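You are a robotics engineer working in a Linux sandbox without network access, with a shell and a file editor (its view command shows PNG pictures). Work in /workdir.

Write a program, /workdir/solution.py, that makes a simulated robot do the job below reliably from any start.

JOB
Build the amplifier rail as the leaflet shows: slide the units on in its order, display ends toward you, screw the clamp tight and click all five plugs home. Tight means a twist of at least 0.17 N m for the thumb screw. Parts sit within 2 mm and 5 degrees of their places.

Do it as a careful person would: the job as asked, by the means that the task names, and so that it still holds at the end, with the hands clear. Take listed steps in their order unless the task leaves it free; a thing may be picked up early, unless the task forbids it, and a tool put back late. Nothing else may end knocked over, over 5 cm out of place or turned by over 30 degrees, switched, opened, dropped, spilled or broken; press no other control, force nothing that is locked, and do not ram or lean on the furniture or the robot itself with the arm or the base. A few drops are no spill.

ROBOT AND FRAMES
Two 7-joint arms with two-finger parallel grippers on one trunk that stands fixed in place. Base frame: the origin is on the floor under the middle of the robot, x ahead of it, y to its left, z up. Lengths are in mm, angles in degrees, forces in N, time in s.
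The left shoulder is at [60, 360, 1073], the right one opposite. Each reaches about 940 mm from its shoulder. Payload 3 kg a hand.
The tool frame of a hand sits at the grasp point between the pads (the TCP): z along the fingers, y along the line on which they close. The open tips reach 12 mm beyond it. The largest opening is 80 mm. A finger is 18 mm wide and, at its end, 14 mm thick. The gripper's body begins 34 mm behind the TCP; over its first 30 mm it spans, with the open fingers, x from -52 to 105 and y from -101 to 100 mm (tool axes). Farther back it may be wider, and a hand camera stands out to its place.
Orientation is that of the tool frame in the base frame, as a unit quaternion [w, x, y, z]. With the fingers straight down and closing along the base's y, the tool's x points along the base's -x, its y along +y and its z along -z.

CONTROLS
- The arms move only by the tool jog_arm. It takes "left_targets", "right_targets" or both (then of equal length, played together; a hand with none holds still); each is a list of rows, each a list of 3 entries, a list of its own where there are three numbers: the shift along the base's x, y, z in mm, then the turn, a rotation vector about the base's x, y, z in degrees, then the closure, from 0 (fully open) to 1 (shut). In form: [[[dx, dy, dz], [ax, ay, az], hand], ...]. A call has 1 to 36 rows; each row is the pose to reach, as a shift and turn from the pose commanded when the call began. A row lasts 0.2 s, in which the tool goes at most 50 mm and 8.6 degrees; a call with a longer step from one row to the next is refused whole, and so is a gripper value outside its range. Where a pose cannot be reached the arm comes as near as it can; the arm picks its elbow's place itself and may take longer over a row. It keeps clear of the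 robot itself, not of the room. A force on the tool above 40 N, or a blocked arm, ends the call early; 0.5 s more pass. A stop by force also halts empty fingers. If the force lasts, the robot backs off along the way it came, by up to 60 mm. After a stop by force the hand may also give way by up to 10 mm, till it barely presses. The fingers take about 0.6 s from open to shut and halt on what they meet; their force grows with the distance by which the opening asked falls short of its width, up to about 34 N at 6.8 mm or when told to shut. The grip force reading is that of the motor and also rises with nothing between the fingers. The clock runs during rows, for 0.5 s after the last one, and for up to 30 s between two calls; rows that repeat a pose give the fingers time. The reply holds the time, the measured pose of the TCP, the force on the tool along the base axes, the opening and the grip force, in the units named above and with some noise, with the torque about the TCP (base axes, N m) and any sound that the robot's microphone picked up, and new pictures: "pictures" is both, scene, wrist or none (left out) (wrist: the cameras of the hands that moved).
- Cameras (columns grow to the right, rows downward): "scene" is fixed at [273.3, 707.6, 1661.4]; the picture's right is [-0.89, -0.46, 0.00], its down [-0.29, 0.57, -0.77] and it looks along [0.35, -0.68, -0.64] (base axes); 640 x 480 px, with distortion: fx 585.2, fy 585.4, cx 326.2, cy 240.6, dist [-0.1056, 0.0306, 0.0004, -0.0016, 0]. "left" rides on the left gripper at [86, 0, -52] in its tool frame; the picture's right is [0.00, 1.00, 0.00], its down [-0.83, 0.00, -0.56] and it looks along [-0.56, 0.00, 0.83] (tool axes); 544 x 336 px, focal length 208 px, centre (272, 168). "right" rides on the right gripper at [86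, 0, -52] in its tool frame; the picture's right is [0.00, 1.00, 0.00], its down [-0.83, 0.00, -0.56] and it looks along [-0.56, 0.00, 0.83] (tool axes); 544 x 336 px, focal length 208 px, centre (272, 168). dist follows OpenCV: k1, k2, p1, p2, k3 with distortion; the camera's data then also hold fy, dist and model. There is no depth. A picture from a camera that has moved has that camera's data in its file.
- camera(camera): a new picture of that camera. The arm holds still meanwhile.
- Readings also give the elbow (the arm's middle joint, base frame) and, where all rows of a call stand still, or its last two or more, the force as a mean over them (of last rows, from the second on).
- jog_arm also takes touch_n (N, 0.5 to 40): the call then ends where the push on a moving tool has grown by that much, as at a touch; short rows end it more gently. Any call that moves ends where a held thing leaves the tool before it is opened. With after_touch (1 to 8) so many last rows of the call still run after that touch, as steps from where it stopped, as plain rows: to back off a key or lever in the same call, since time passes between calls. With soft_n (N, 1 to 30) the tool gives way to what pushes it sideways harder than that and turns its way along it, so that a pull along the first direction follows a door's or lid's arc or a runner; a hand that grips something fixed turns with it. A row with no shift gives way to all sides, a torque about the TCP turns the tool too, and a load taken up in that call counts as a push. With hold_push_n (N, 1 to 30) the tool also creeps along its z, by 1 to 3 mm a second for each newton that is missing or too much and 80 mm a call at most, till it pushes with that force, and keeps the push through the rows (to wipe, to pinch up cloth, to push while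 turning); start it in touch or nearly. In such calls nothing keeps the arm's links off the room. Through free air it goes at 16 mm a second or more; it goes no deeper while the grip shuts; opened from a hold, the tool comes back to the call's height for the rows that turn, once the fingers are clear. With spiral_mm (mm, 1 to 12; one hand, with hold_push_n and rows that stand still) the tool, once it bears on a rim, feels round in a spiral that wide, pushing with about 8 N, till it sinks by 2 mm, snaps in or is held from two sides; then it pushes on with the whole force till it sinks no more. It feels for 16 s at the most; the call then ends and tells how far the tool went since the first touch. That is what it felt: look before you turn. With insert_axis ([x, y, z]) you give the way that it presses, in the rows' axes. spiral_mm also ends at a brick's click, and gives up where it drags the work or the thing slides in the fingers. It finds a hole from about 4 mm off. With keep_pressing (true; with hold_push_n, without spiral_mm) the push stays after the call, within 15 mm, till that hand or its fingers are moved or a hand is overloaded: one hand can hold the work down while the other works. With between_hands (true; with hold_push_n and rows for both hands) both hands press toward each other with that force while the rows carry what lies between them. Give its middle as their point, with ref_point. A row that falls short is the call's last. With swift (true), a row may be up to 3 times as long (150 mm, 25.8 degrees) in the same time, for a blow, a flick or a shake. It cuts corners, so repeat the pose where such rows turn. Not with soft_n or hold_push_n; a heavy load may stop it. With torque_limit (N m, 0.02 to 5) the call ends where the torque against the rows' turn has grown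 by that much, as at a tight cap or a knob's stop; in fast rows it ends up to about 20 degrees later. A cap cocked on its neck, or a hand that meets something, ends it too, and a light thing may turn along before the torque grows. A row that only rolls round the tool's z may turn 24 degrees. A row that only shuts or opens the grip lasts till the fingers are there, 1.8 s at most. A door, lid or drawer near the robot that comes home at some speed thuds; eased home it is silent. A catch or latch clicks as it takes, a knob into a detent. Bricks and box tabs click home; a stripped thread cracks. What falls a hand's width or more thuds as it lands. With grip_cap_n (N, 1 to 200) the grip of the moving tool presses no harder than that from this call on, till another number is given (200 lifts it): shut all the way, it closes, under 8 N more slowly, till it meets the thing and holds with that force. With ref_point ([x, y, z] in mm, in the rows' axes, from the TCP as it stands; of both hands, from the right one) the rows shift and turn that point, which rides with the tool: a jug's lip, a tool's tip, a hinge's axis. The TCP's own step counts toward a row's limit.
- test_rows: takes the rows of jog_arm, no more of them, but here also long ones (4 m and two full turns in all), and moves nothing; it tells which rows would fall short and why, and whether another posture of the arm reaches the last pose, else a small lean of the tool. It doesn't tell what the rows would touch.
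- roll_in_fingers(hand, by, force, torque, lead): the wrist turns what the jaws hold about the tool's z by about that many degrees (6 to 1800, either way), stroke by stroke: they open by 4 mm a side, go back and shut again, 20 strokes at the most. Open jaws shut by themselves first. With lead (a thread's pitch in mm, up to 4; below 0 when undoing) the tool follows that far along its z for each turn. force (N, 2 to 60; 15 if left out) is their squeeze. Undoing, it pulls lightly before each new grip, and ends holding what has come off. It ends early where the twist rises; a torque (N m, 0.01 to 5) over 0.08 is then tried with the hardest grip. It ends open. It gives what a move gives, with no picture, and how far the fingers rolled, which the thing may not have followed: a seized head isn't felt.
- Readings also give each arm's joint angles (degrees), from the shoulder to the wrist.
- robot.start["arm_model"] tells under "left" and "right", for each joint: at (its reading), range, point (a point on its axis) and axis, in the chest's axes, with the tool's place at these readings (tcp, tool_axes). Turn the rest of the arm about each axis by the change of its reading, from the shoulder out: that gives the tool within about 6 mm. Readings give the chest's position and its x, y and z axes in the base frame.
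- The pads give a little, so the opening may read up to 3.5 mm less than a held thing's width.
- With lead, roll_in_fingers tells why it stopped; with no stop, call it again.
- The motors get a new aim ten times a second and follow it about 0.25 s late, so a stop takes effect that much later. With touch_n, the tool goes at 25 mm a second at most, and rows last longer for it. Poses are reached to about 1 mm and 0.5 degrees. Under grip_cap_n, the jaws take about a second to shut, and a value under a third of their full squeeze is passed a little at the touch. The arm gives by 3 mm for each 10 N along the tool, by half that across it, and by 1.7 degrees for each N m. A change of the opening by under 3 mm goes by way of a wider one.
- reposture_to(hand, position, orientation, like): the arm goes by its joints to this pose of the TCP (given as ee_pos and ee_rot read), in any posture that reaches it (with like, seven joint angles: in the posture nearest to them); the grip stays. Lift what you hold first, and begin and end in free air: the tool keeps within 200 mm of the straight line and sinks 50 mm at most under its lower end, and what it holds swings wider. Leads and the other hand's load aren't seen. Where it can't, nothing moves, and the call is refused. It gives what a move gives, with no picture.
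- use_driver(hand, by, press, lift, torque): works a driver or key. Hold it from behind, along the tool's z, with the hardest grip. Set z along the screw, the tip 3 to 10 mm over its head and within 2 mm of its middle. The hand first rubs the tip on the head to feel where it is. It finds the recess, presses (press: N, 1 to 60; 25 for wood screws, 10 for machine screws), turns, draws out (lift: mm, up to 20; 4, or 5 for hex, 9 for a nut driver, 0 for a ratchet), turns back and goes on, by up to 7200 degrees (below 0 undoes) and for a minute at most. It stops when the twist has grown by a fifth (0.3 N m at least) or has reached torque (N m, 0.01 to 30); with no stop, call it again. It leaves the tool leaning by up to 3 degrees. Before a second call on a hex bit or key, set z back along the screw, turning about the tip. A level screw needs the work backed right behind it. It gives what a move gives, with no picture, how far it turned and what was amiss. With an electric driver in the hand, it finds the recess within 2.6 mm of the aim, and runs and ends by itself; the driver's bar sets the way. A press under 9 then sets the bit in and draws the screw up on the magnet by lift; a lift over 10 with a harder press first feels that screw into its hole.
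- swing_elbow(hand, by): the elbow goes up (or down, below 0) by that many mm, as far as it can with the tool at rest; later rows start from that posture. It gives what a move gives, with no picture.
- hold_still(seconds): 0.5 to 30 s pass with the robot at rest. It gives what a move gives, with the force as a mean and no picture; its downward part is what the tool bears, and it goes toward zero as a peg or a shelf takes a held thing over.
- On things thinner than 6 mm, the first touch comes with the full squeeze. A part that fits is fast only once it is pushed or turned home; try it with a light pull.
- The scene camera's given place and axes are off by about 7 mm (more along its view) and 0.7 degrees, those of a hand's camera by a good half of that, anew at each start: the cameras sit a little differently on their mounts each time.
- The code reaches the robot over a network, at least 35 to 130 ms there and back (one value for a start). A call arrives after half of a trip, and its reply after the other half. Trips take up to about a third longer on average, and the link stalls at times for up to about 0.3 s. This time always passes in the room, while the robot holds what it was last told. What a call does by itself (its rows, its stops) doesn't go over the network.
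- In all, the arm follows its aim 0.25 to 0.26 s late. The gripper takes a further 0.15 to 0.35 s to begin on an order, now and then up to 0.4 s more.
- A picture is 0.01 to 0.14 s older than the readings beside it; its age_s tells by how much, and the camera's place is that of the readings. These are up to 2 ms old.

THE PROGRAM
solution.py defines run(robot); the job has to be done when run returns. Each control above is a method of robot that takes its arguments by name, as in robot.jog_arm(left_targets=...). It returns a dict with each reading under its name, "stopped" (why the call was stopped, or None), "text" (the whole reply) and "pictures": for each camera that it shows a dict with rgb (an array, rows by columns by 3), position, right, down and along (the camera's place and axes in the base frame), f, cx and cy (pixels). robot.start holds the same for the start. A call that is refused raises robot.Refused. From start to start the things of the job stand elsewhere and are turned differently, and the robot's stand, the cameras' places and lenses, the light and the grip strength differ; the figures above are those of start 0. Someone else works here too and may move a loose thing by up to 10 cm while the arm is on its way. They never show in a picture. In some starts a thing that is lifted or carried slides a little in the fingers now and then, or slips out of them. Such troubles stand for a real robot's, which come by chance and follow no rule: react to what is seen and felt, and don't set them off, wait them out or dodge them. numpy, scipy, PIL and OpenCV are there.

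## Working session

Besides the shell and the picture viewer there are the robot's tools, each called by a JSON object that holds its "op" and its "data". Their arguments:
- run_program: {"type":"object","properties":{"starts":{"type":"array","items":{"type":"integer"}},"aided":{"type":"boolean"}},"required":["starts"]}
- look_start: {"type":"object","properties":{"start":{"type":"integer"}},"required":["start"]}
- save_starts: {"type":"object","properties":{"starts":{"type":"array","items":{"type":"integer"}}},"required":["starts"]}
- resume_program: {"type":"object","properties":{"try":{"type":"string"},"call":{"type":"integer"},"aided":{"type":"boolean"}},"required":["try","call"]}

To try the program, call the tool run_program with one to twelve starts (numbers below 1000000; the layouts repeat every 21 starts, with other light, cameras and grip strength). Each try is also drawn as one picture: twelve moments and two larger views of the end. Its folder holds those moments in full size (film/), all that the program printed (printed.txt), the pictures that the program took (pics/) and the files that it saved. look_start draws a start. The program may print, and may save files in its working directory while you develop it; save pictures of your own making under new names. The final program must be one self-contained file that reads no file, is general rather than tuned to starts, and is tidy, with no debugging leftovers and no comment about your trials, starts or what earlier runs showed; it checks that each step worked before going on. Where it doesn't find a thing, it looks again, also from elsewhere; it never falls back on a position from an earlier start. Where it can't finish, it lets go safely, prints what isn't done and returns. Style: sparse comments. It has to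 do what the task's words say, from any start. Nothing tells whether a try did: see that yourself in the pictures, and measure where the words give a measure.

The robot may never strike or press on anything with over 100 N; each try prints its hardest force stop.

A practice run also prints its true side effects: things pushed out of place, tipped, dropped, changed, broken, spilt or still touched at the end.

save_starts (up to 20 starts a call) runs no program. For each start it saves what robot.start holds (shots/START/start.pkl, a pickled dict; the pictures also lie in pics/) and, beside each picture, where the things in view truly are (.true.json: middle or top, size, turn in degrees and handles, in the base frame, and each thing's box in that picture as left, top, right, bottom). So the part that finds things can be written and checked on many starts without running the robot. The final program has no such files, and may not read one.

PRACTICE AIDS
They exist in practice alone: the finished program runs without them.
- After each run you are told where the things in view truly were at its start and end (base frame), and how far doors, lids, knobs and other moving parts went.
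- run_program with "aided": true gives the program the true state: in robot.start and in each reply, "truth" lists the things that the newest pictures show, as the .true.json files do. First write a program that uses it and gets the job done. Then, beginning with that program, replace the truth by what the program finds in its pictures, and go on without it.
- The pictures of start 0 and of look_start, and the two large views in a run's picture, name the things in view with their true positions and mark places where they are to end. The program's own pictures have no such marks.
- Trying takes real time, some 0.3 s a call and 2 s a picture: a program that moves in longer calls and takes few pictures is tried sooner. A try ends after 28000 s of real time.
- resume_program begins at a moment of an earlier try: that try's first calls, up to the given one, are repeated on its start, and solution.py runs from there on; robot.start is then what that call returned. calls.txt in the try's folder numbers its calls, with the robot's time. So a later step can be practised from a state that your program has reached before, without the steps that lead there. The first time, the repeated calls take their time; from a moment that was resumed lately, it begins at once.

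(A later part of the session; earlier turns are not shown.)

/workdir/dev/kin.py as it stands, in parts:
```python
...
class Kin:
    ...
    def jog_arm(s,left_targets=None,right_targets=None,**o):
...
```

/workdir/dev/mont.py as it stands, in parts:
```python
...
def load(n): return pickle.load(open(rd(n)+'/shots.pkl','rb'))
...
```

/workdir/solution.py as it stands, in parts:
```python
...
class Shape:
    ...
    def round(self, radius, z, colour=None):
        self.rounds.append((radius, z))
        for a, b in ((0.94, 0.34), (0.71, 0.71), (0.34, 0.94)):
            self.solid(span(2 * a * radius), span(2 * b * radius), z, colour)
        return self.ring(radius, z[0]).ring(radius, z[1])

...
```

{"op": "run_program", "data": {"starts": [7068,7069,7070,7071,7072,7073,7074,7075,7076,8065,8067,8072]}}

```text
start 7068: the program ran to its end; ended at 1041 s after 514 calls; force stops 0; side effects: none; picture: runs/051_start7068/film.png
truly, at the start (base frame, mm): gateway unit middle [577.0, -93.0, 758.0], turned 3.0 degrees; rail amplifier middle [699.0, -413.0, 759.0], turned 85.0 degrees; rail amplifier middle [868.0, -442.0, 759.0], turned -3.0 degrees; rail amplifier middle [722.0, -543.0, 759.0], turned -77.0 degrees; rail amplifier middle [633.0, -301.0, 759.0], turned 58.0 degrees; end unit middle [609.0, -522.0, 758.0], turned 84.0 degrees; end clamp middle [613.0, -173.0, 750.0], turned -121.0 degrees; terminal plug middle [814.0, -54.0, 752.0], turned -48.0 degrees; amplifier plug middle [752.0, 149.0, 752.0], turned 113.0 degrees; amplifier plug middle [560.0, -234.0, 752.0], turned -12.0 degrees; amplifier plug middle [623.0, -239.0, 752.0], turned 48.0 degrees; amplifier plug middle [632.0, 25.0, 752.0], turned 88.0 degrees;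 thumb screw middle [626.0, 195.0, 748.0], turned -84.0 degrees; plug board middle [715.0, 52.0, 753.0], turned -90.0 degrees; amplifier rail leaflet middle [970.0, -162.0, 873.0], turned -92.0 degrees
truly, at the end (base frame, mm): gateway unit middle [725.0, -101.0, 773.0], turned -90.0 degrees; rail amplifier middle [725.0, -119.0, 774.0], turned -90.0 degrees; rail amplifier middle [725.0, -131.0, 774.0], turned -90.0 degrees; rail amplifier middle [725.0, -143.0, 774.0], turned -90.0 degrees; rail amplifier middle [725.0, -155.0, 774.0], turned -90.0 degrees; end unit middle [725.0, -167.0, 773.0], turned -90.0 degrees; end clamp middle [725.0, -182.0, 765.0], turned -90.0 degrees; terminal plug middle [748.0, -101.0, 795.0], turned -90.0 degrees; amplifier plug middle [748.0, -119.0, 795.0], turned 90.0 degrees; amplifier plug middle [748.0, -143.0, 795.0], turned 89.0 degrees; amplifier plug middle [748.0, -155.0, 795.0], turned 90.0 degrees; amplifier plug middle [748.0, -131.0, 795.0], turned 88.0 degrees; thumb screw middle [725.0, -181.0, 782.0], turned -75.0 degrees; blue work shorts middle [673.0, 615.0, 743.0]; amplifier rail leaflet middle [970.0, -162.0, 873.0], turned -92.0 degrees
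Trying again: the white plug may lie the other way round
The rail is built.

start 7069: the program ran to its end; ended at 1112 s after 551 calls; force stops 0; side effects: none; picture: runs/051_start7069/film.png
truly, at the start (base frame, mm): gateway unit middle [584.0, -341.0, 758.0], turned 116.0 degrees; rail amplifier middle [612.0, -630.0, 759.0], turned -166.0 degrees; rail amplifier middle [838.0, -532.0, 759.0], turned 154.0 degrees; rail amplifier middle [617.0, -436.0, 759.0], turned 176.0 degrees; rail amplifier middle [799.0, -231.0, 759.0], turned -18.0 degrees; end unit middle [615.0, -259.0, 758.0], turned -99.0 degrees; end clamp middle [700.0, -505.0, 750.0], turned -65.0 degrees; terminal plug middle [571.0, -136.0, 752.0], turned -66.0 degrees; amplifier plug middle [605.0, -220.0, 752.0], turned 24.0 degrees; amplifier plug middle [758.0, -191.0, 758.0], turned -166.0 degrees; amplifier plug middle [736.0, -362.0, 745.0], turned 168.0 degrees; amplifier plug middle [692.0, -277.0, 758.0], turned 48.0 degrees; thumb screw middle [815.0, 71.0, 748.0], turned -151.0 degrees; plug board middle [715.0, 2.0, 753.0], turned -90.0 degrees
truly, at the end (base frame, mm): gateway unit middle [725.0, -150.0, 773.0], turned -90.0 degrees; rail amplifier middle [725.0, -168.0, 774.0], turned -90.0 degrees; rail amplifier middle [725.0, -180.0, 774.0], turned -90.0 degrees; rail amplifier middle [725.0, -192.0, 774.0], turned -90.0 degrees; rail amplifier middle [725.0, -204.0, 774.0], turned -90.0 degrees; end unit middle [725.0, -216.0, 773.0], turned -90.0 degrees; end clamp middle [725.0, -231.0, 765.0], turned 90.0 degrees; terminal plug middle [749.0, -150.0, 795.0], turned 90.0 degrees; amplifier plug middle [748.0, -204.0, 795.0], turned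 91.0 degrees; amplifier plug middle [748.0, -168.0, 795.0], turned 90.0 degrees; amplifier plug middle [748.0, -192.0, 795.0], turned -90.0 degrees; amplifier plug middle [748.0, -180.0, 795.0], turned 90.0 degrees; thumb screw middle [725.0, -231.0, 782.0], turned -76.0 degrees; blue work shorts middle [673.0, 565.0, 743.0]; amplifier rail leaflet middle [953.0, -246.0, 873.0], turned -94.0 degrees
The rail is built.

start 7070: the program ran to its end; ended at 1130 s after 536 calls; force stops 0; side effects: none; picture: runs/051_start7070/film.png
truly, at the start (base frame, mm): gateway unit middle [632.0, -238.0, 758.0], turned 128.0 degrees; rail amplifier middle [800.0, -362.0, 759.0], turned 110.0 degrees; rail amplifier middle [702.0, -80.0, 759.0], turned -148.0 degrees; rail amplifier middle [655.0, -461.0, 759.0], turned 137.0 degrees; rail amplifier middle [672.0, -376.0, 759.0], turned -87.0 degrees; end unit middle [776.0, -478.0, 758.0], turned 142.0 degrees; end clamp middle [766.0, -294.0, 750.0], turned 25.0 degrees; terminal plug middle [748.0, 187.0, 746.0], turned 26.0 degrees; amplifier plug middle [735.0, 10.0, 752.0], turned -128.0 degrees; amplifier plug middle [643.0, -23.0, 752.0], turned -54.0 degrees; amplifier plug middle [602.0, 185.0, 752.0], turned -68.0 degrees; amplifier plug middle [835.0, -232.0, 752.0], turned -62.0 degrees; thumb screw middle [741.0, -174.0, 754.0], turned -151.0 degrees; plug board middle [661.0, 118.0, 753.0], turned -82.0 degrees; door middle [-1.0, -566.0, 999.0], turned to 0.0 degrees (shut 0.0, open 100.0)
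truly, at the end (base frame, mm): gateway unit middle [775.0, -50.0, 773.0], turned -90.0 degrees; rail amplifier middle [775.0, -68.0, 774.0], turned -90.0 degrees; rail amplifier middle [775.0, -80.0, 774.0], turned -90.0 degrees; rail amplifier middle [775.0, -92.0, 774.0], turned -90.0 degrees; rail amplifier middle [775.0, -104.0, 774.0], turned -90.0 degrees; end unit middle [775.0, -116.0, 773.0], turned -90.0 degrees; end clamp middle [775.0, -131.0, 765.0], turned -90.0 degrees; terminal plug middle [798.0, -50.0, 795.0], turned -90.0 degrees; amplifier plug middle [799.0, -104.0, 795.0], turned -90.0 degrees; amplifier plug middle [799.0, -92.0, 796.0], turned 90.0 degrees; amplifier plug middle [798.0, -69.0, 795.0], turned -91.0 degrees; amplifier plug middle [798.0, -81.0, 795.0], turned -91.0 degrees; thumb screw middle [775.0, -131.0, 782.0], turned 103.0 degrees; blue work shorts middle [723.0, 665.0, 743.0]; amplifier rail leaflet middle [1000.0, -168.0, 873.0], turned -89.0 degrees
truly, parts that move: door turns from 0 (shut) to 100 (open) degrees: 0 at the start, 0 to 0 on the way, 0 at the end
Trying again: the white plug may lie the other way round
The rail is built.

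start 7071: the program ran to its end; ended at 1070 s after 529 calls; force stops 0; side effects: none; picture: runs/051_start7071/film.png
truly, at the start (base frame, mm): gateway unit middle [718.0, -486.0, 758.0], turned 103.0 degrees; rail amplifier middle [601.0, -310.0, 759.0], turned 91.0 degrees; rail amplifier middle [642.0, -193.0, 759.0], turned 9.0 degrees; rail amplifier middle [622.0, -265.0, 759.0], turned -66.0 degrees; rail amplifier middle [616.0, -90.0, 759.0], turned 10.0 degrees; end unit middle [643.0, -372.0, 758.0], turned -116.0 degrees; end clamp middle [802.0, -291.0, 750.0], turned 28.0 degrees; terminal plug middle [806.0, 150.0, 752.0], turned 155.0 degrees; amplifier plug middle [812.0, -66.0, 752.0], turned 20.0 degrees; amplifier plug middle [603.0, -189.0, 752.0], turned -80.0 degrees; amplifier plug middle [579.0, -140.0, 752.0], turned -136.0 degrees; amplifier plug middle [792.0, -73.0, 745.0], turned -13.0 degrees; thumb screw middle [623.0, -9.0, 748.0], turned -80.0 degrees; plug board middle [715.0, 52.0, 753.0], turned -90.0 degrees; amplifier rail leaflet middle [951.0, -90.0, 873.0], turned -86.0 degrees
truly, at the end (base frame, mm): gateway unit middle [725.0, -100.0, 773.0], turned -90.0 degrees; rail amplifier middle [725.0, -119.0, 774.0], turned -90.0 degrees; rail amplifier middle [725.0, -131.0, 774.0], turned -90.0 degrees; rail amplifier middle [725.0, -143.0, 774.0], turned -90.0 degrees; rail amplifier middle [725.0, -155.0, 774.0], turned -90.0 degrees; end unit middle [725.0, -167.0, 773.0], turned -90.0 degrees; end clamp middle [725.0, -182.0, 765.0], turned -90.0 degrees; terminal plug middle [748.0, -100.0, 795.0], turned 90.0 degrees; amplifier plug middle [748.0, -155.0, 795.0], turned 89.0 degrees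; amplifier plug middle [749.0, -119.0, 795.0], turned 90.0 degrees; amplifier plug middle [748.0, -143.0, 795.0], turned -91.0 degrees; amplifier plug middle [748.0, -131.0, 795.0], turned 90.0 degrees; thumb screw middle [725.0, -181.0, 782.0], turned 106.0 degrees; blue work shorts middle [673.0, 615.0, 743.0]
Trying again: the white plug is not where it was
The rail is built.

start 7072: the program ran to its end; ended at 1207 s after 598 calls; force stops 0; side effects: none; picture: runs/051_start7072/film.png
truly, at the start (base frame, mm): gateway unit middle [776.0, -452.0, 758.0], turned -66.0 degrees; rail amplifier middle [651.0, -280.0, 759.0], turned 160.0 degrees; rail amplifier middle [574.0, -419.0, 759.0], turned -115.0 degrees; rail amplifier middle [625.0, -535.0, 759.0], turned 24.0 degrees; rail amplifier middle [592.0, -83.0, 759.0], turned -118.0 degrees; end unit middle [869.0, -512.0, 758.0], turned -165.0 degrees; end clamp middle [636.0, -203.0, 750.0], turned -89.0 degrees; terminal plug middle [649.0, 175.0, 752.0], turned 41.0 degrees; amplifier plug middle [635.0, -23.0, 752.0], turned -118.0 degrees; amplifier plug middle [840.0, 97.0, 752.0], turned -25.0 degrees; amplifier plug middle [588.0, -145.0, 752.0], turned 26.0 degrees; amplifier plug middle [864.0, 31.0, 745.0], turned 47.0 degrees; thumb screw middle [762.0, -341.0, 748.0], turned -52.0 degrees; plug board middle [751.0, 61.0, 753.0], turned -90.0 degrees; amplifier rail leaflet middle [965.0, -172.0, 873.0], turned -93.0 degrees
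truly, at the end (base frame, mm): gateway unit middle [725.0, -101.0, 773.0], turned -91.0 degrees; rail amplifier middle [725.0, -119.0, 774.0], turned -91.0 degrees; rail amplifier middle [725.0, -131.0, 774.0], turned -91.0 degrees; rail amplifier middle [725.0, -143.0, 774.0], turned -90.0 degrees; rail amplifier middle [725.0, -155.0, 774.0], turned -90.0 degrees; end unit middle [725.0, -167.0, 773.0], turned -90.0 degrees; end clamp middle [725.0, -182.0, 765.0], turned -90.0 degrees; terminal plug middle [747.0, -101.0, 795.0], turned -90.0 degrees; amplifier plug middle [748.0, -155.0, 795.0], turned -91.0 degrees; amplifier plug middle [749.0, -119.0, 796.0], turned 90.0 degrees; amplifier plug middle [748.0, -143.0, 795.0], turned 90.0 degrees; amplifier plug middle [748.0, -131.0, 795.0], turned -89.0 degrees; thumb screw middle [725.0, -181.0, 782.0], turned 106.0 degrees; blue work shorts middle [673.0, 615.0, 743.0]; amplifier rail leaflet middle [965.0, -172.0, 873.0], turned -93.0 degrees
Trying again: stopped in row 8 (right hand): the held thing left the tool
Trying again: stopped in row 7 (right hand): the held thing left the tool
Trying again: the white plug may lie the other way round
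The rail is built.

start 7073: the program ran to its end; ended at 1173 s after 588 calls; force stops 0; side effects: none; picture: runs/051_start7073/film.png
truly, at the start (base frame, mm): gateway unit middle [815.0, -389.0, 758.0], turned -140.0 degrees; rail amplifier middle [704.0, -73.0, 759.0], turned -30.0 degrees; rail amplifier middle [733.0, -413.0, 759.0], turned -31.0 degrees; rail amplifier middle [723.0, -235.0, 759.0], turned -79.0 degrees; rail amplifier middle [614.0, -300.0, 759.0], turned -104.0 degrees; end unit middle [734.0, -501.0, 758.0], turned -65.0 degrees; end clamp middle [645.0, -106.0, 750.0], turned 180.0 degrees; terminal plug middle [833.0, 4.0, 752.0], turned 130.0 degrees; amplifier plug middle [659.0, 179.0, 752.0], turned 89.0 degrees; amplifier plug middle [777.0, 185.0, 752.0], turned 76.0 degrees; amplifier plug middle [854.0, 73.0, 752.0], turned -138.0 degrees; amplifier plug middle [629.0, 50.0, 752.0], turned 140.0 degrees; thumb screw middle [631.0, 127.0, 749.0], turned 55.0 degrees; plug board middle [765.0, 102.0, 753.0], turned -90.0 degrees
truly, at the end (base frame, mm): gateway unit middle [775.0, -50.0, 773.0], turned -90.0 degrees; rail amplifier middle [775.0, -69.0, 774.0], turned -90.0 degrees; rail amplifier middle [775.0, -81.0, 774.0], turned -90.0 degrees; rail amplifier middle [775.0, -93.0, 774.0], turned -90.0 degrees; rail amplifier middle [775.0, -105.0, 774.0], turned -90.0 degrees; end unit middle [775.0, -117.0, 773.0], turned -90.0 degrees; end clamp middle [775.0, -132.0, 765.0], turned -90.0 degrees; terminal plug middle [799.0, -50.0, 795.0], turned -90.0 degrees; amplifier plug middle [798.0, -69.0, 795.0], turned 90.0 degrees; amplifier plug middle [799.0, -81.0, 795.0], turned -91.0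 degrees; amplifier plug middle [798.0, -105.0, 795.0], turned -91.0 degrees; amplifier plug middle [798.0, -93.0, 795.0], turned -91.0 degrees; thumb screw middle [775.0, -131.0, 782.0], turned -99.0 degrees; blue work shorts middle [723.0, 665.0, 743.0]; amplifier rail leaflet middle [1006.0, -170.0, 873.0], turned -83.0 degrees
Trying again: stopped in row 12 (right hand): the held thing left the tool
Trying again: stopped in row 5 (right hand): the held thing left the tool
Trying again: the screw is not where it was
Trying again: the white plug may lie the other way round
Trying again: the white plug may lie the other way round
The rail is built.

start 7074: the program ran to its end; ended at 1485 s after 773 calls; force stops 0; side effects: none; picture: runs/051_start7074/film.png
truly, at the start (base frame, mm): gateway unit middle [715.0, -371.0, 758.0], turned 98.0 degrees; rail amplifier middle [842.0, -132.0, 759.0], turned 7.0 degrees; rail amplifier middle [639.0, -202.0, 759.0], turned -162.0 degrees; rail amplifier middle [701.0, -533.0, 759.0], turned -117.0 degrees; rail amplifier middle [652.0, -277.0, 759.0], turned -98.0 degrees; end unit middle [848.0, -388.0, 758.0], turned -93.0 degrees; end clamp middle [648.0, -460.0, 750.0], turned -79.0 degrees; terminal plug middle [687.0, -39.0, 752.0], turned 139.0 degrees; amplifier plug middle [867.0, 15.0, 752.0], turned 160.0 degrees; amplifier plug middle [755.0, -31.0, 745.0], turned 58.0 degrees; amplifier plug middle [689.0, -190.0, 752.0], turned -57.0 degrees; amplifier plug middle [671.0, 12.0, 752.0], turned 75.0 degrees; thumb screw middle [857.0, 85.0, 748.0], turned -26.0 degrees; plug board middle [765.0, 52.0, 753.0], turned -90.0 degrees
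truly, at the end (base frame, mm): gateway unit middle [775.0, -100.0, 773.0], turned -90.0 degrees; rail amplifier middle [775.0, -118.0, 774.0], turned -90.0 degrees; rail amplifier middle [775.0, -131.0, 774.0], turned -90.0 degrees; rail amplifier middle [775.0, -143.0, 774.0], turned -90.0 degrees; rail amplifier middle [775.0, -155.0, 774.0], turned -91.0 degrees; end unit middle [775.0, -167.0, 773.0], turned -91.0 degrees; end clamp middle [775.0, -182.0, 765.0], turned -90.0 degrees; terminal plug middle [798.0, -100.0, 795.0], turned -90.0 degrees; amplifier plug middle [798.0, -155.0, 795.0], turned -91.0 degrees; amplifier plug middle [798.0, -131.0, 795.0], turned 89.0 degrees; amplifier plug middle [799.0, -118.0, 795.0], turned 90.0 degrees; amplifier plug middle [798.0, -143.0, 795.0], turned 90.0 degrees; thumb screw middle [775.0, -181.0, 782.0], turned -70.0 degrees; blue work shorts middle [723.0, 615.0, 743.0]; amplifier rail leaflet middle [995.0, -128.0, 873.0], turned -89.0 degrees
Trying again: the white plug is not where it was
Trying again: stopped in row 21 (right hand): the held thing left the tool
Trying again: the gateway may lie the other way round
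Trying again: the gateway may lie the other way round
Trying again: the gateway may lie the other way round
Trying again: the end unit has slid in the fingers
Trying again: stopped in row 13 (left hand): the held thing left the tool
Trying again: the screw is not where it was
Trying again: the screw is not where it was
The rail is built.

start 7075: the program ran to its end; ended at 1152 s after 549 calls; force stops 0; side effects: none; picture: runs/051_start7075/film.png
truly, at the start (base frame, mm): gateway unit middle [783.0, -608.0, 758.0], turned 124.0 degrees; rail amplifier middle [741.0, -431.0, 759.0], turned -21.0 degrees; rail amplifier middle [622.0, -335.0, 759.0], turned 84.0 degrees; rail amplifier middle [568.0, -588.0, 759.0], turned -31.0 degrees; rail amplifier middle [797.0, -463.0, 759.0], turned 13.0 degrees; end unit middle [730.0, -346.0, 758.0], turned 69.0 degrees; end clamp middle [718.0, -518.0, 750.0], turned -69.0 degrees; terminal plug middle [741.0, -95.0, 752.0], turned -173.0 degrees; amplifier plug middle [646.0, -76.0, 752.0], turned -38.0 degrees; amplifier plug middle [750.0, 80.0, 752.0], turned -95.0 degrees; amplifier plug middle [613.0, 88.0, 752.0], turned -78.0 degrees; amplifier plug middle [819.0, -160.0, 745.0], turned -47.0 degrees; thumb screw middle [791.0, -79.0, 748.0], turned 140.0 degrees; plug board middle [715.0, 2.0, 753.0], turned -90.0 degrees
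truly, at the end (base frame, mm): gateway unit middle [725.0, -151.0, 773.0], turned -90.0 degrees; rail amplifier middle [725.0, -169.0, 774.0], turned -90.0 degrees; rail amplifier middle [725.0, -181.0, 774.0], turned -90.0 degrees; rail amplifier middle [725.0, -193.0, 774.0], turned -90.0 degrees; rail amplifier middle [725.0, -205.0, 774.0], turned -90.0 degrees; end unit middle [725.0, -217.0, 773.0], turned -90.0 degrees; end clamp middle [725.0, -232.0, 765.0], turned -90.0 degrees; terminal plug middle [749.0, -151.0, 795.0], turned -90.0 degrees; amplifier plug middle [748.0, -205.0, 795.0], turned 90.0 degrees; amplifier plug middle [748.0, -181.0, 795.0], turned 90.0 degrees; amplifier plug middle [748.0, -169.0, 795.0], turned -91.0 degrees; amplifier plug middle [748.0, -193.0, 795.0], turned 90.0 degrees; thumb screw middle [725.0, -231.0, 782.0], turned -34.0 degrees; blue work shorts middle [673.0, 565.0, 743.0]; amplifier rail leaflet middle [945.0, -280.0, 873.0], turned -88.0 degrees
Trying again: the screw is not where it was
The rail is built.

start 7076: the program ran to its end; ended at 1153 s after 553 calls; force stops 0; side effects: none; picture: runs/051_start7076/film.png
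truly, at the start (base frame, mm): gateway unit middle [627.0, -184.0, 758.0], turned -91.0 degrees; rail amplifier middle [760.0, -411.0, 759.0], turned 110.0 degrees; rail amplifier middle [613.0, -347.0, 759.0], turned 89.0 degrees; rail amplifier middle [694.0, -493.0, 759.0], turned 33.0 degrees; rail amplifier middle [726.0, -327.0, 759.0], turned -5.0 degrees; end unit middle [595.0, -414.0, 758.0], turned -143.0 degrees; end clamp middle [938.0, -450.0, 750.0], turned -80.0 degrees; terminal plug middle [623.0, -136.0, 752.0], turned 180.0 degrees; amplifier plug middle [560.0, -119.0, 752.0], turned 159.0 degrees; amplifier plug middle [601.0, 114.0, 752.0], turned 51.0 degrees; amplifier plug middle [567.0, -54.0, 752.0], turned -55.0 degrees; amplifier plug middle [667.0, -128.0, 752.0], turned -111.0 degrees; thumb screw middle [779.0, 33.0, 748.0], turned 177.0 degrees; plug board middle [669.0, 61.0, 753.0], turned -57.0 degrees; amplifier rail leaflet middle [947.0, -88.0, 873.0], turned -82.0 degrees
truly, at the end (base frame, mm): gateway unit middle [725.0, -100.0, 773.0], turned -90.0 degrees; rail amplifier middle [725.0, -118.0, 774.0], turned -90.0 degrees; rail amplifier middle [725.0, -130.0, 774.0], turned -90.0 degrees; rail amplifier middle [725.0, -142.0, 774.0], turned -90.0 degrees; rail amplifier middle [725.0, -154.0, 774.0], turned -90.0 degrees; end unit middle [725.0, -166.0, 773.0], turned -90.0 degrees; end clamp middle [725.0, -181.0, 765.0], turned -90.0 degrees; terminal plug middle [749.0, -100.0, 795.0], turned -90.0 degrees; amplifier plug middle [749.0, -130.0, 795.0], turned -90.0 degrees; amplifier plug middle [748.0, -118.0, 795.0], turned 90.0 degrees; amplifier plug middle [749.0, -142.0, 795.0], turned 90.0 degrees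; amplifier plug middle [748.0, -154.0, 795.0], turned -90.0 degrees; thumb screw middle [725.0, -181.0, 782.0], turned -75.0 degrees; blue work shorts middle [673.0, 615.0, 743.0]
Trying again: the white plug may lie the other way round
The rail is built.

start 8065: the program ran to its end; ended at 1033 s after 487 calls; force stops 0; side effects: none; picture: runs/051_start8065/film.png
truly, at the start (base frame, mm): gateway unit middle [569.0, -199.0, 758.0], turned 172.0 degrees; rail amplifier middle [687.0, -368.0, 759.0], turned 121.0 degrees; rail amplifier middle [705.0, -299.0, 759.0], turned 66.0 degrees; rail amplifier middle [657.0, -219.0, 759.0], turned 46.0 degrees; rail amplifier middle [636.0, -125.0, 759.0], turned -149.0 degrees; end unit middle [696.0, -449.0, 758.0], turned 166.0 degrees; end clamp middle [821.0, -500.0, 750.0], turned -17.0 degrees; terminal plug middle [818.0, 31.0, 752.0], turned -88.0 degrees; amplifier plug middle [582.0, -95.0, 752.0], turned -150.0 degrees; amplifier plug middle [762.0, -127.0, 758.0], turned -150.0 degrees; amplifier plug middle [806.0, -114.0, 752.0], turned 81.0 degrees; amplifier plug middle [674.0, 200.0, 752.0], turned 8.0 degrees; thumb screw middle [587.0, 162.0, 748.0], turned -74.0 degrees; plug board middle [715.0, 102.0, 753.0], turned -90.0 degrees; amplifier rail leaflet middle [957.0, -77.0, 873.0], turned -91.0 degrees
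truly, at the end (base frame, mm): gateway unit middle [725.0, -50.0, 773.0], turned -90.0 degrees; rail amplifier middle [725.0, -68.0, 774.0], turned -90.0 degrees; rail amplifier middle [725.0, -80.0, 774.0], turned -90.0 degrees; rail amplifier middle [725.0, -92.0, 774.0], turned -90.0 degrees; rail amplifier middle [725.0, -104.0, 774.0], turned -90.0 degrees; end unit middle [725.0, -116.0, 773.0], turned -90.0 degrees; end clamp middle [725.0, -131.0, 765.0], turned 90.0 degrees; terminal plug middle [748.0, -50.0, 795.0], turned -90.0 degrees; amplifier plug middle [749.0, -104.0, 795.0], turned -89.0 degrees; amplifier plug middle [749.0, -92.0, 795.0], turned 91.0 degrees; amplifier plug middle [749.0, -80.0, 795.0], turned 90.0 degrees; amplifier plug middle [749.0, -68.0, 795.0], turned 90.0 degrees; thumb screw middle [725.0, -131.0, 782.0], turned -40.0 degrees
The rail is built.

start 8067: the program ran to its end; ended at 989 s after 485 calls; force stops 0; side effects: none; picture: runs/051_start8067/film.png
truly, at the start (base frame, mm): gateway unit middle [826.0, -518.0, 758.0], turned -6.0 degrees; rail amplifier middle [630.0, -412.0, 759.0], turned -140.0 degrees; rail amplifier middle [642.0, -323.0, 759.0], turned -178.0 degrees; rail amplifier middle [750.0, -460.0, 759.0], turned 111.0 degrees; rail amplifier middle [639.0, -201.0, 759.0], turned 101.0 degrees; end unit middle [794.0, -232.0, 758.0], turned -179.0 degrees; end clamp middle [579.0, -313.0, 750.0], turned 168.0 degrees; terminal plug middle [678.0, 162.0, 752.0], turned -177.0 degrees; amplifier plug middle [794.0, -156.0, 752.0], turned 0.0 degrees; amplifier plug middle [577.0, -85.0, 752.0], turned -143.0 degrees; amplifier plug middle [807.0, 72.0, 752.0],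 turned -90.0 degrees; amplifier plug middle [688.0, -114.0, 758.0], turned -109.0 degrees; thumb screw middle [790.0, -39.0, 748.0], turned -72.0 degrees; plug board middle [715.0, 52.0, 753.0], turned -90.0 degrees
truly, at the end (base frame, mm): gateway unit middle [725.0, -100.0, 773.0], turned -90.0 degrees; rail amplifier middle [725.0, -119.0, 774.0], turned -90.0 degrees; rail amplifier middle [725.0, -131.0, 774.0], turned -90.0 degrees; rail amplifier middle [725.0, -143.0, 774.0], turned -90.0 degrees; rail amplifier middle [725.0, -155.0, 774.0], turned -90.0 degrees; end unit middle [725.0, -167.0, 773.0], turned -90.0 degrees; end clamp middle [725.0, -181.0, 765.0], turned -90.0 degrees; terminal plug middle [748.0, -100.0, 795.0], turned -89.0 degrees; amplifier plug middle [747.0, -155.0, 795.0], turned 90.0 degrees; amplifier plug middle [748.0, -143.0, 795.0], turned -90.0 degrees; amplifier plug middle [748.0, -119.0, 795.0], turned 90.0 degrees; amplifier plug middle [749.0, -131.0, 795.0], turned -90.0 degrees; thumb screw middle [725.0, -181.0, 782.0], turned 118.0 degrees; blue work shorts middle [673.0, 615.0, 743.0]; amplifier rail leaflet middle [941.0, -160.0, 873.0], turned -88.0 degrees
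The rail is built.

start 8072: the program ran to its end; ended at 1039 s after 502 calls; force stops 0; side effects: none; picture: runs/051_start8072/film.png
truly, at the start (base frame, mm): gateway unit middle [836.0, -158.0, 758.0], turned 2.0 degrees; rail amplifier middle [622.0, -324.0, 759.0], turned 136.0 degrees; rail amplifier middle [776.0, -438.0, 759.0], turned 91.0 degrees; rail amplifier middle [642.0, -404.0, 759.0], turned 82.0 degrees; rail amplifier middle [635.0, -504.0, 759.0], turned -175.0 degrees; end unit middle [941.0, -393.0, 758.0], turned -17.0 degrees; end clamp middle [810.0, -301.0, 750.0], turned 66.0 degrees; terminal plug middle [666.0, -92.0, 752.0], turned 144.0 degrees; amplifier plug middle [678.0, 79.0, 752.0], turned 152.0 degrees; amplifier plug middle [667.0, -160.0, 752.0], turned 2.0 degrees; amplifier plug middle [688.0, 122.0, 745.0], turned -15.0 degrees; amplifier plug middle [664.0, -268.0, 752.0], turned 15.0 degrees; thumb screw middle [661.0, -51.0, 749.0], turned -146.0 degrees; plug board middle [794.0, 91.0, 753.0], turned -82.0 degrees
truly, at the end (base frame, mm): gateway unit middle [775.0, -50.0, 773.0], turned -90.0 degrees; rail amplifier middle [775.0, -68.0, 774.0], turned -90.0 degrees; rail amplifier middle [775.0, -80.0, 774.0], turned -90.0 degrees; rail amplifier middle [775.0, -92.0, 774.0], turned -90.0 degrees; rail amplifier middle [775.0, -104.0, 774.0], turned -90.0 degrees; end unit middle [775.0, -116.0, 773.0], turned -90.0 degrees; end clamp middle [775.0, -131.0, 765.0], turned 90.0 degrees; terminal plug middle [799.0, -50.0, 795.0], turned -89.0 degrees; amplifier plug middle [798.0, -80.0, 795.0], turned 91.0 degrees; amplifier plug middle [798.0, -104.0, 795.0], turned 91.0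 degrees; amplifier plug middle [799.0, -68.0, 795.0], turned 91.0 degrees; amplifier plug middle [799.0, -92.0, 795.0], turned 90.0 degrees; thumb screw middle [775.0, -131.0, 782.0], turned 59.0 degrees; blue work shorts middle [723.0, 665.0, 743.0]; amplifier rail leaflet middle [1003.0, -121.0, 873.0], turned -88.0 degrees
The rail is built.
```

```bash
cd /workdir; python - <<'E'
import glob,cv2,json,numpy as np,re
ims=[]
for d in sorted(glob.glob('runs/05[01]_*')):
    f=sorted(glob.glob(d+'/pics/*_right.png'))[-1]
    im=cv2.rotate(cv2.imread(f),cv2.ROTATE_180)
    im=(255*(im/255)**(1/1.3)).astype(np.uint8)
    im=cv2.resize(im[60:336,122:422],(266,245),interpolation=cv2.INTER_AREA)
    cv2.putText(im,d[-4:],(3,16),0,0.6,(0,255,255),2); ims.append(im)
cv2.imwrite('v/ends_050_051.png',np.vstack([np.hstack(ims[i:i+6]) for i in range(0,24,6)]))
E
sed -n 280,330p runs/051_start7070/calls.txt; cat dev/short.py | head -30; cat runs/05[01]_*/calls.txt | sed -E 's/^[0-9]+ [0-9.]+ s //; s/[0-9.]+/N/g' | sort | uniq -c | sort -rn | cut -c1-200
```

```text
280 560.5 s jog_arm
281 562.6 s jog_arm
282 562.7 s camera
283 563.9 s jog_arm
284 566.4 s jog_arm
285 569.2 s jog_arm
286 569.4 s camera
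287 571.3 s jog_arm
288 572.4 s jog_arm
289 573.4 s jog_arm
290 574.4 s jog_arm
291 576.9 s jog_arm
292 578.5 s jog_arm
293 579.9 s jog_arm
294 583.8 s jog_arm
295 585.6 s jog_arm
296 585.8 s camera
297 587.9 s jog_arm
298 588.9 s jog_arm
299 590.0 s jog_arm
300 590.1 s camera
301 591.6 s jog_arm
302 592.7 s jog_arm
303 593.7 s jog_arm
304 594.8 s jog_arm
305 595.8 s jog_arm
306 596.9 s jog_arm
307 598.0 s jog_arm
308 602.6 s jog_arm
309 604.2 s jog_arm
310 606.2 s jog_arm
311 608.8 s jog_arm
312 610.0 s jog_arm
313 610.1 s camera
314 612.0 s jog_arm
315 613.0 s jog_arm
316 614.1 s jog_arm
317 615.9 s jog_arm
318 683.3 s roll_in_fingers
319 688.5 s jog_arm
320 690.9 s jog_arm
321 691.0 s camera
322 693.1 s jog_arm
323 694.2 s jog_arm
324 696.3 s jog_arm
325 771.4 s roll_in_fingers
326 775.4 s jog_arm
327 775.6 s camera
328 779.8 s jog_arm
329 782.2 s jog_arm
330 782.3 s camera
import sys
for l in sys.stdin:
    p=l.strip().split(' | '); print(p[0],len(p)-1,'shifts',' | '.join(x for x in p[1:] if ' m3 ' not in x))
  11160 jog_arm
   2020 camera
     91 reposture_to
     50 roll_in_fingers
```

View /workdir/v/ends_050_051.png

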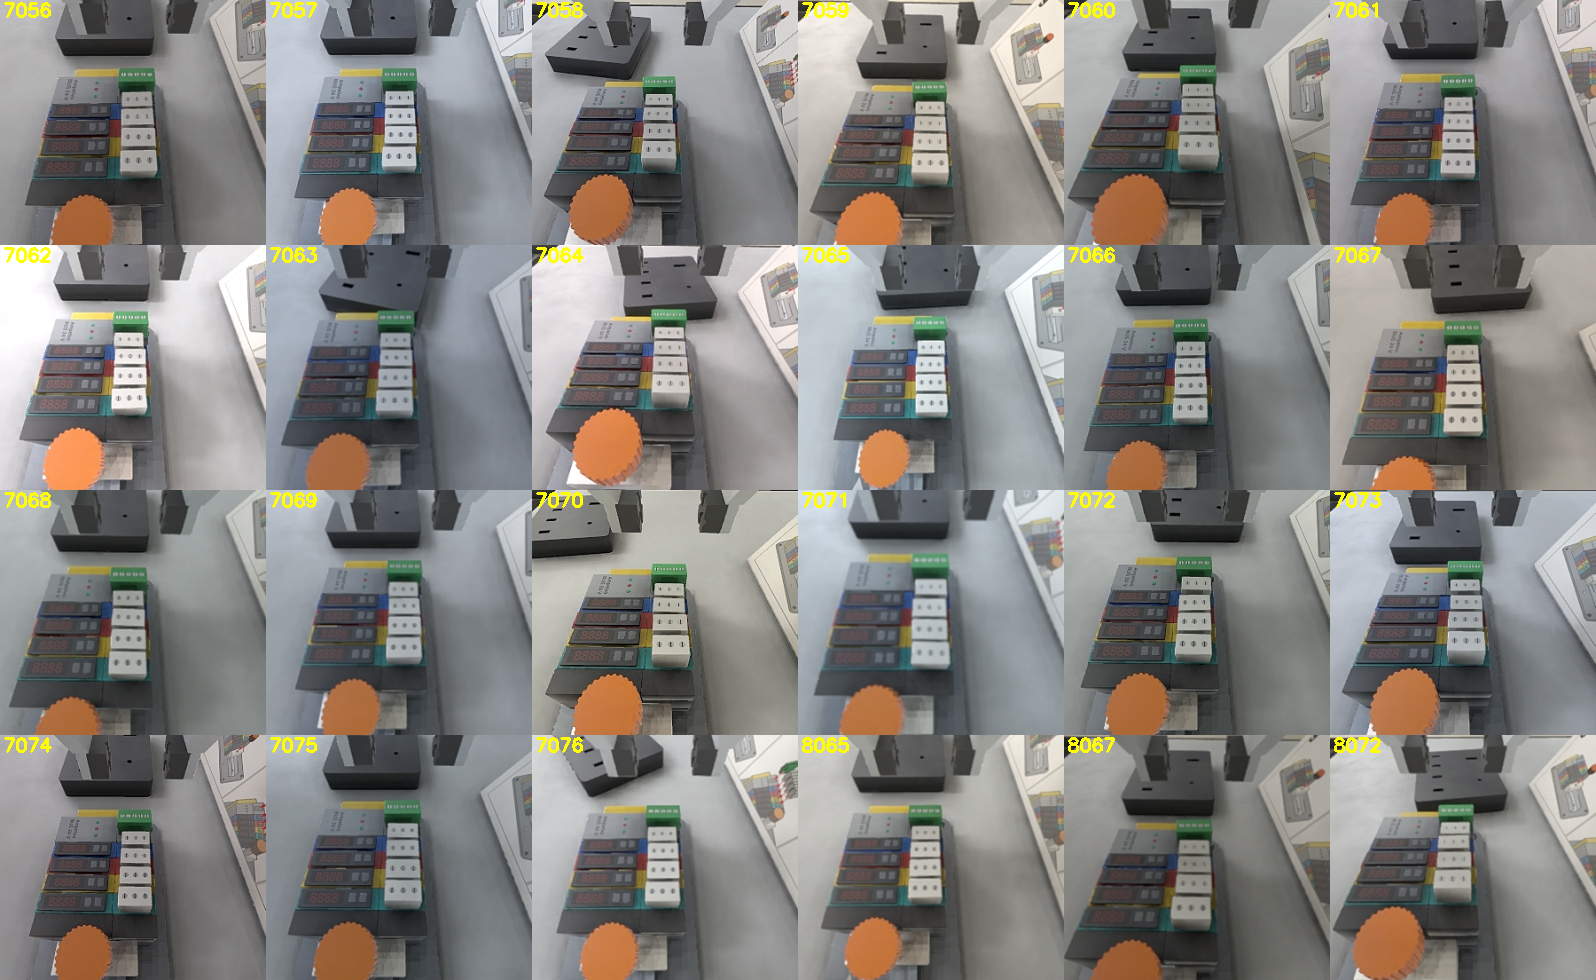

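```bash
cd /workdir; for r in 045_start6049 046_start6051 049_start6049; do echo == $r; wc -l runs/$r/solution.py; tail -45 runs/$r/solution.py; cut -c1-200 runs/$r/printed.txt | tail -12; done
```

```text
== 045_start6049
12 runs/045_start6049/solution.py
def run(robot):
    def show(tag, r):
        print(tag, r["right_ee_pos"], r["right_contact_force"], r["right_grip_width"], r.get("stopped"),
              [l for l in r["text"].splitlines() if "heard" in l])
        return r["right_contact_force"][2]
    show("start", robot.start)
    for _ in range(12):
        if show("push", robot.jog_arm(right_targets=[[[0, 0, -1.5], [0, 0, 0], 1]] * 3)) > 27:
            break
    for _ in range(14):
        if show("pull", robot.jog_arm(right_targets=[[[0, 0, 1.5], [0, 0, 0], 1]] * 3)) < -15:
            break
pull [750.0, -43.3, 805.6] [-12.3, -3.5, 21.7] 23.5 None []
pull [750.0, -43.3, 805.6] [-11.4, -2.4, 20.7] 23.5 None []
pull [749.9, -43.3, 805.7] [-9.8, -2.1, 16.9] 23.5 None []
pull [749.9, -43.3, 805.7] [-8.7, -0.1, 13.6] 23.5 None []
pull [749.8, -43.4, 805.7] [-7.1, 0.3, 10.4] 23.5 None []
pull [749.8, -43.4, 805.8] [-5.8, 0.1, 7.8] 23.5 None []
pull [749.8, -43.4, 805.8] [-5.3, 0.2, 6.7] 23.5 None []
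pull [749.7, -43.5, 805.9] [-3.6, 1.4, 3.2] 23.5 None []
pull [749.5, -44.0, 806.0] [0.0, 2.0, 1.9] 23.5 None []
pull [749.5, -44.0, 806.0] [-1.7, 3.0, 0.0] 23.5 None []
pull [748.7, -43.9, 806.8] [-0.2, 3.4, -4.3] 23.5 None []
pull [748.6, -44.0, 806.9] [1.6, 3.5, -4.5] 23.5 None []
== 046_start6051
12 runs/046_start6051/solution.py
def run(robot):
    def show(tag, r):
        print(tag, r["right_ee_pos"], r["right_contact_force"], r["right_grip_width"], r.get("stopped"),
              [l for l in r["text"].splitlines() if "heard" in l])
        return r["right_contact_force"][2]
    show("start", robot.start)
    for _ in range(12):
        if show("push", robot.jog_arm(right_targets=[[[0, 0, -1.5], [0, 0, 0], 1]] * 3)) > 27:
            break
    for _ in range(14):
        if show("pull", robot.jog_arm(right_targets=[[[0, 0, 1.5], [0, 0, 0], 1]] * 3)) < -15:
            break
pull [749.4, -94.5, 807.2] [-5.9, -2.6, 20.8] 23.4 None []
pull [749.4, -94.5, 807.2] [-5.0, -2.5, 18.5] 23.4 None []
pull [749.3, -94.5, 807.2] [-3.3, -0.9, 15.4] 23.4 None []
pull [749.3, -94.6, 807.2] [-4.3, -1.0, 14.0] 23.4 None []
pull [749.2, -94.6, 807.2] [-1.2, 0.3, 10.3] 23.4 None []
pull [749.1, -94.6, 807.3] [-2.3, 0.8, 7.6] 23.4 None []
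pull [749.0, -94.6, 807.4] [0.3, 1.0, 4.2] 23.4 None []
pull [749.2, -94.7, 807.3] [-1.7, 0.3, 3.9] 23.4 None []
pull [749.0, -94.8, 807.7] [0.6, -0.3, -1.0] 23.4 None []
pull [749.0, -94.9, 808.0] [-0.8, -0.1, -2.2] 23.4 None []
pull [748.9, -95.0, 808.2] [-1.7, 2.4, -4.3] 23.4 None []
pull [748.5, -94.9, 808.4] [-1.4, 3.3, -6.9] 23.4 None []
== 049_start6049
6 runs/049_start6049/solution.py
def run(robot):
    def show(tag, r):
        print(tag, r["right_ee_pos"], r["right_contact_force"], r.get("stopped"), [l for l in r["text"].splitlines() if "heard" in l or "hardest" in l])
    show("rest", robot.jog_arm(right_targets=[[[0, 0, 0], [0, 0, 0], 1]] * 2))
    for n, force in ((22, 26), (25, 29)):
        show("push", robot.jog_arm(right_targets=[[[0, 0, -0.7 * k], [0, 0, 0], 1] for k in range(1, n + 1)], touch_n=force))
rest [748.6, -43.7, 808.5] [-2.4, -0.2, -1.9] None []
push [749.6, -43.5, 806.1] [-14.8, -3.3, 18.0] None ['heard: snap']
push [749.7, -42.7, 803.5] [-6.3, -3.0, 2.1] stopped in row 18 (right hand): the force on the tool passed its limit at 40 N (the readings are from after the stop); the commanded pose is now the measur
```

```bash
cd /workdir; cp solution.py dev/solution_final_4334cfbc.py; md5sum dev/solution_final_4334cfbc.py; grep -n "def let_go" -A22 src/h_handle.py; python - <<'E'
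import glob,json,numpy as np
for d,x in (('runs/051_start7070',798),('runs/051_start7072',748)):
    print(d)
    for f in sorted(glob.glob(d+'/pics/*_right.json')):
        n=int(f.split('/')[-1][:3]); p=json.load(open(f))['position']
        if n>330 and abs(p[0]-x)<25 and p[2]<930: print(n,np.round(p,1))
E
```

```text
4334cfbc32849b7ec7e63cf00aaee73c  dev/solution_final_4334cfbc.py
202:    def let_go(self, arm):
203-        part, part.pose = arm.load, arm.load_pose()
204-        arm.grip(arm.hold.opening(MARGINS[1]))
205-        arm.load = None
206-        arm.move(raised(arm.aim, 45), mm=8, rest=1)
207-        return part
208-
209-    def put_down(self, arm, pose):
210-        self.travel(arm, pose * arm.hold.pose, 28)
211-        if not arm.hold.rough:
212-            self.check_hold(arm)
213-        if not arm.hold.fits(arm, pose, self.around(), -1.5):
214-            raise Trouble(f"the {arm.load.name} has turned in the fingers")
215-        self.lower(arm, pose)
216-
217-    def lower(self, arm, pose):
218-        """Sets the held part down by touch."""
219-        tool = pose * arm.hold.pose
220-        if not arm.move(arm.true(tool.moved(20 * Z)), arm.true(tool.moved(6 * Z)), mm=3, rest=1, touch_n=3):
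221-            arm.move(arm.true(tool.moved(-12 * Z)), mm=1, touch_n=2)
222-        part = self.let_go(arm)
223-        self.loose.append(Thing(part.name, part.shape, Pose([*part.pose.p[:2], pose.p[2]], pose.R)))
224-        if arm.hold.rough:
runs/051_start7070
355 [ 803.9 -212.9  902.2]
364 [ 803.6 -212.9  901.4]
371 [ 803.2 -212.5  897.9]
384 [ 797.8 -185.6  888.1]
386 [ 797.2 -184.4  879.9]
402 [ 798.3 -184.6  903.2]
415 [ 798.  -172.4  886.2]
419 [ 798.3 -173.4  876. ]
435 [ 799.8 -171.4  903.6]
451 [ 792.  -503.3  845.8]
461 [ 799.  -168.6  872.4]
465 [ 799.1 -167.7  863.7]
480 [ 799.6 -166.8  887.2]
494 [ 796.9 -156.7  872.8]
498 [ 799.  -157.5  864.5]
513 [ 798.5 -156.9  888.9]
568 [ 798.8 -148.5  873. ]
572 [ 797.9 -146.7  866.8]
586 [ 798.1 -148.7  890.4]
runs/051_start7072
339 [ 724.5 -326.5  846.1]
349 [ 723.9 -272.9  868. ]
402 [ 749.2 -265.5  901.9]
411 [ 749.2 -265.1  901.1]
419 [ 748.3 -265.2  898.7]
432 [ 746.6 -236.5  888.2]
436 [ 747.1 -236.5  879.4]
450 [ 746.7 -235.3  902.7]
462 [ 746.9 -224.2  886.7]
466 [ 747.2 -224.3  877.3]
482 [ 747.9 -224.   902.8]
538 [739.3 131.  901.4]
547 [ 746.9 -201.7  904. ]
551 [ 747.2 -202.1  895.2]
562 [ 747.5 -203.6  917.8]
598 [ 745.  -200.1  887.2]
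602 [ 747.1 -197.2  881.8]
616 [ 749.8 -192.6  908.4]
629 [ 748.2 -181.9  887.3]
634 [ 746.8 -183.2  878.8]
649 [ 747.  -182.8  901.8]
```

```bash
cd /workdir; python - <<'E'
import glob,json,numpy as np
for d,a,b in (('runs/051_start7070',498,513),('runs/051_start7072',466,482)):
    pics=[int(f.split('/')[-1][:3]) for f in sorted(glob.glob(d+'/pics/*.json')) if '/000_' not in f]
    L=open(d+'/calls.txt').read().splitlines(); cams=[i for i,l in enumerate(L) if 'camera' in l]
    print(d,len(pics),len(cams)); print('\n'.join(L[cams[pics.index(a)]:cams[pics.index(b)]+1]))
E
cat > solution.py <<'E'
def run(robot):
    def show(tag, r):
        print(tag, r["right_ee_pos"], r["right_contact_force"], r["right_grip_width"],
              [l for l in r["text"].splitlines() if "heard" in l])
        return r["right_contact_force"][2]
    show("start", robot.start)
    for _ in range(12):
        if show("pull", robot.jog_arm(right_targets=[[[0, 0, 1.5], [0, 0, 0], 1]] * 3)) < -6.5:
            break
E
```

```text
runs/051_start7070 78 78
450 976.0 s camera
451 977.4 s jog_arm
452 978.5 s jog_arm
453 979.5 s jog_arm
454 981.0 s jog_arm
455 982.1 s jog_arm
456 983.1 s jog_arm
457 984.2 s jog_arm
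458 985.2 s jog_arm
459 986.3 s jog_arm
460 989.6 s jog_arm
461 994.6 s jog_arm
462 995.7 s jog_arm
463 997.5 s jog_arm
464 999.6 s jog_arm
465 999.7 s camera
runs/051_start7072 91 91
420 892.2 s camera
421 893.6 s jog_arm
422 894.6 s jog_arm
423 895.7 s jog_arm
424 896.9 s jog_arm
425 897.9 s jog_arm
426 898.9 s jog_arm
427 900.0 s jog_arm
428 901.0 s jog_arm
429 902.0 s jog_arm
430 905.2 s jog_arm
431 910.2 s jog_arm
432 911.2 s jog_arm
433 912.8 s jog_arm
434 914.8 s jog_arm
435 914.9 s camera
```

{"op": "resume_program", "data": {"try": "051_start7070", "call": 461}}

```text
start 7070: the program ran to its end; ended at 1006 s after 9 calls; force stops 0; side effects: ar plug2 is still touched; picture: runs/052_start7070/film.png
truly, at the start (base frame, mm): gateway unit middle [632.0, -238.0, 758.0], turned 128.0 degrees; rail amplifier middle [800.0, -362.0, 759.0], turned 110.0 degrees; rail amplifier middle [702.0, -80.0, 759.0], turned -148.0 degrees; rail amplifier middle [655.0, -461.0, 759.0], turned 137.0 degrees; rail amplifier middle [672.0, -376.0, 759.0], turned -87.0 degrees; end unit middle [776.0, -478.0, 758.0], turned 142.0 degrees; end clamp middle [766.0, -294.0, 750.0], turned 25.0 degrees; terminal plug middle [748.0, 187.0, 746.0], turned 26.0 degrees; amplifier plug middle [735.0, 10.0, 752.0], turned -128.0 degrees; amplifier plug middle [643.0, -23.0, 752.0], turned -54.0 degrees; amplifier plug middle [602.0, 185.0, 752.0], turned -68.0 degrees; amplifier plug middle [835.0, -232.0, 752.0], turned -62.0 degrees; thumb screw middle [741.0, -174.0, 754.0], turned -151.0 degrees; plug board middle [661.0, 118.0, 753.0], turned -82.0 degrees; door middle [-1.0, -566.0, 999.0], turned to 0.0 degrees (shut 0.0, open 100.0)
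truly, at the end (base frame, mm): gateway unit middle [775.0, -50.0, 773.0], turned -90.0 degrees; rail amplifier middle [775.0, -68.0, 774.0], turned -90.0 degrees; rail amplifier middle [775.0, -80.0, 774.0], turned -90.0 degrees; rail amplifier middle [775.0, -92.0, 774.0], turned -90.0 degrees; rail amplifier middle [775.0, -104.0, 774.0], turned -90.0 degrees; end unit middle [775.0, -116.0, 773.0], turned -90.0 degrees; end clamp middle [775.0, -131.0, 765.0], turned -90.0 degrees; terminal plug middle [748.0, 187.0, 746.0], turned 26.0 degrees; amplifier plug middle [799.0, -104.0, 795.0], turned -90.0 degrees; amplifier plug middle [799.0, -92.0, 796.0], turned 90.0 degrees; amplifier plug middle [798.0, -68.0, 796.0], turned -91.0 degrees; amplifier plug middle [798.0, -80.0, 795.0], turned -91.0 degrees; thumb screw middle [775.0, -131.0, 782.0], turned 103.0 degrees; amplifier rail leaflet middle [1000.0, -168.0, 873.0], turned -89.0 degrees; plug board middle [661.0, 118.0, 753.0], turned -82.0 degrees; blue work shorts middle [723.0, 665.0, 743.0]
truly, parts that move: door turns from 0 (shut) to 100 (open) degrees: 0 at the start, 0 to 0 on the way, 0 at the end
start [798.9, -63.4, 807.3] [-2.0, -1.5, 15.4] 17.6 ['heard: snap']
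pull [799.0, -63.5, 807.3] [-1.1, -2.4, 13.3] 17.6 []
pull [799.0, -63.5, 807.3] [-1.2, -0.5, 9.4] 17.6 []
pull [798.8, -63.4, 807.4] [1.0, -1.6, 7.2] 17.6 []
pull [798.5, -63.4, 807.5] [1.4, -1.7, 4.7] 17.6 []
pull [798.6, -63.3, 807.5] [0.5, -1.1, 4.0] 17.6 []
pull [798.5, -63.4, 807.5] [-1.1, 0.5, 0.3] 17.6 []
pull [798.3, -63.6, 808.4] [-0.3, -0.8, -1.7] 17.6 []
pull [798.2, -63.6, 808.5] [-0.9, 0.1, -5.6] 17.6 []
pull [798.1, -63.6, 808.6] [0.7, -0.8, -8.1] 17.6 []
```

{"op": "resume_program", "data": {"try": "051_start7072", "call": 431}}

```text
start 7072: the program ran to its end; ended at 921 s after 9 calls; force stops 0; side effects: ar plug2 is still touched; picture: runs/053_start7072/film.png
truly, at the start (base frame, mm): gateway unit middle [776.0, -452.0, 758.0], turned -66.0 degrees; rail amplifier middle [651.0, -280.0, 759.0], turned 160.0 degrees; rail amplifier middle [574.0, -419.0, 759.0], turned -115.0 degrees; rail amplifier middle [625.0, -535.0, 759.0], turned 24.0 degrees; rail amplifier middle [592.0, -83.0, 759.0], turned -118.0 degrees; end unit middle [869.0, -512.0, 758.0], turned -165.0 degrees; end clamp middle [636.0, -203.0, 750.0], turned -89.0 degrees; terminal plug middle [649.0, 175.0, 752.0], turned 41.0 degrees; amplifier plug middle [635.0, -23.0, 752.0], turned -118.0 degrees; amplifier plug middle [840.0, 97.0, 752.0], turned -25.0 degrees; amplifier plug middle [588.0, -145.0, 752.0], turned 26.0 degrees; amplifier plug middle [864.0, 31.0, 745.0], turned 47.0 degrees; thumb screw middle [762.0, -341.0, 748.0], turned -52.0 degrees; plug board middle [751.0, 61.0, 753.0], turned -90.0 degrees; amplifier rail leaflet middle [965.0, -172.0, 873.0], turned -93.0 degrees
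truly, at the end (base frame, mm): gateway unit middle [725.0, -100.0, 773.0], turned -90.0 degrees; rail amplifier middle [725.0, -118.0, 774.0], turned -90.0 degrees; rail amplifier middle [725.0, -130.0, 774.0], turned -90.0 degrees; rail amplifier middle [725.0, -143.0, 774.0], turned -91.0 degrees; rail amplifier middle [725.0, -155.0, 774.0], turned -91.0 degrees; end unit middle [725.0, -167.0, 773.0], turned -91.0 degrees; end clamp middle [725.0, -182.0, 765.0], turned -90.0 degrees; terminal plug middle [649.0, 175.0, 752.0], turned 41.0 degrees; amplifier plug middle [748.0, -155.0, 795.0], turned -91.0 degrees; amplifier plug middle [840.0, 97.0, 752.0], turned -25.0 degrees; amplifier plug middle [748.0, -143.0, 797.0], turned 90.0 degrees; amplifier plug middle [864.0, 31.0, 745.0], turned 47.0 degrees; thumb screw middle [725.0, -181.0, 782.0], turned 106.0 degrees; plug board middle [751.0, 61.0, 753.0], turned -90.0 degrees; amplifier rail leaflet middle [965.0, -172.0, 873.0], turned -93.0 degrees; blue work shorts middle [673.0, 615.0, 743.0]
start [749.0, -137.0, 805.4] [-3.5, -0.9, 16.5] 17.6 ['heard: snap']
pull [749.1, -136.9, 805.4] [-2.6, -1.1, 12.8] 17.6 []
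pull [749.1, -136.9, 805.4] [-0.5, 0.3, 10.7] 17.6 []
pull [749.1, -137.0, 805.5] [-0.4, -0.1, 8.2] 17.6 []
pull [749.0, -137.0, 805.5] [0.8, 0.3, 5.7] 17.6 []
pull [748.8, -137.1, 805.6] [0.1, 0.5, 4.4] 17.6 []
pull [747.8, -137.6, 805.7] [1.2, 0.7, 1.0] 17.6 []
pull [747.7, -137.8, 806.2] [-0.5, 0.6, -0.4] 17.6 []
pull [747.5, -137.6, 806.5] [-0.7, 0.2, -4.9] 17.6 []
pull [747.7, -137.5, 807.3] [0.0, 0.5, -7.8] 17.6 []
```

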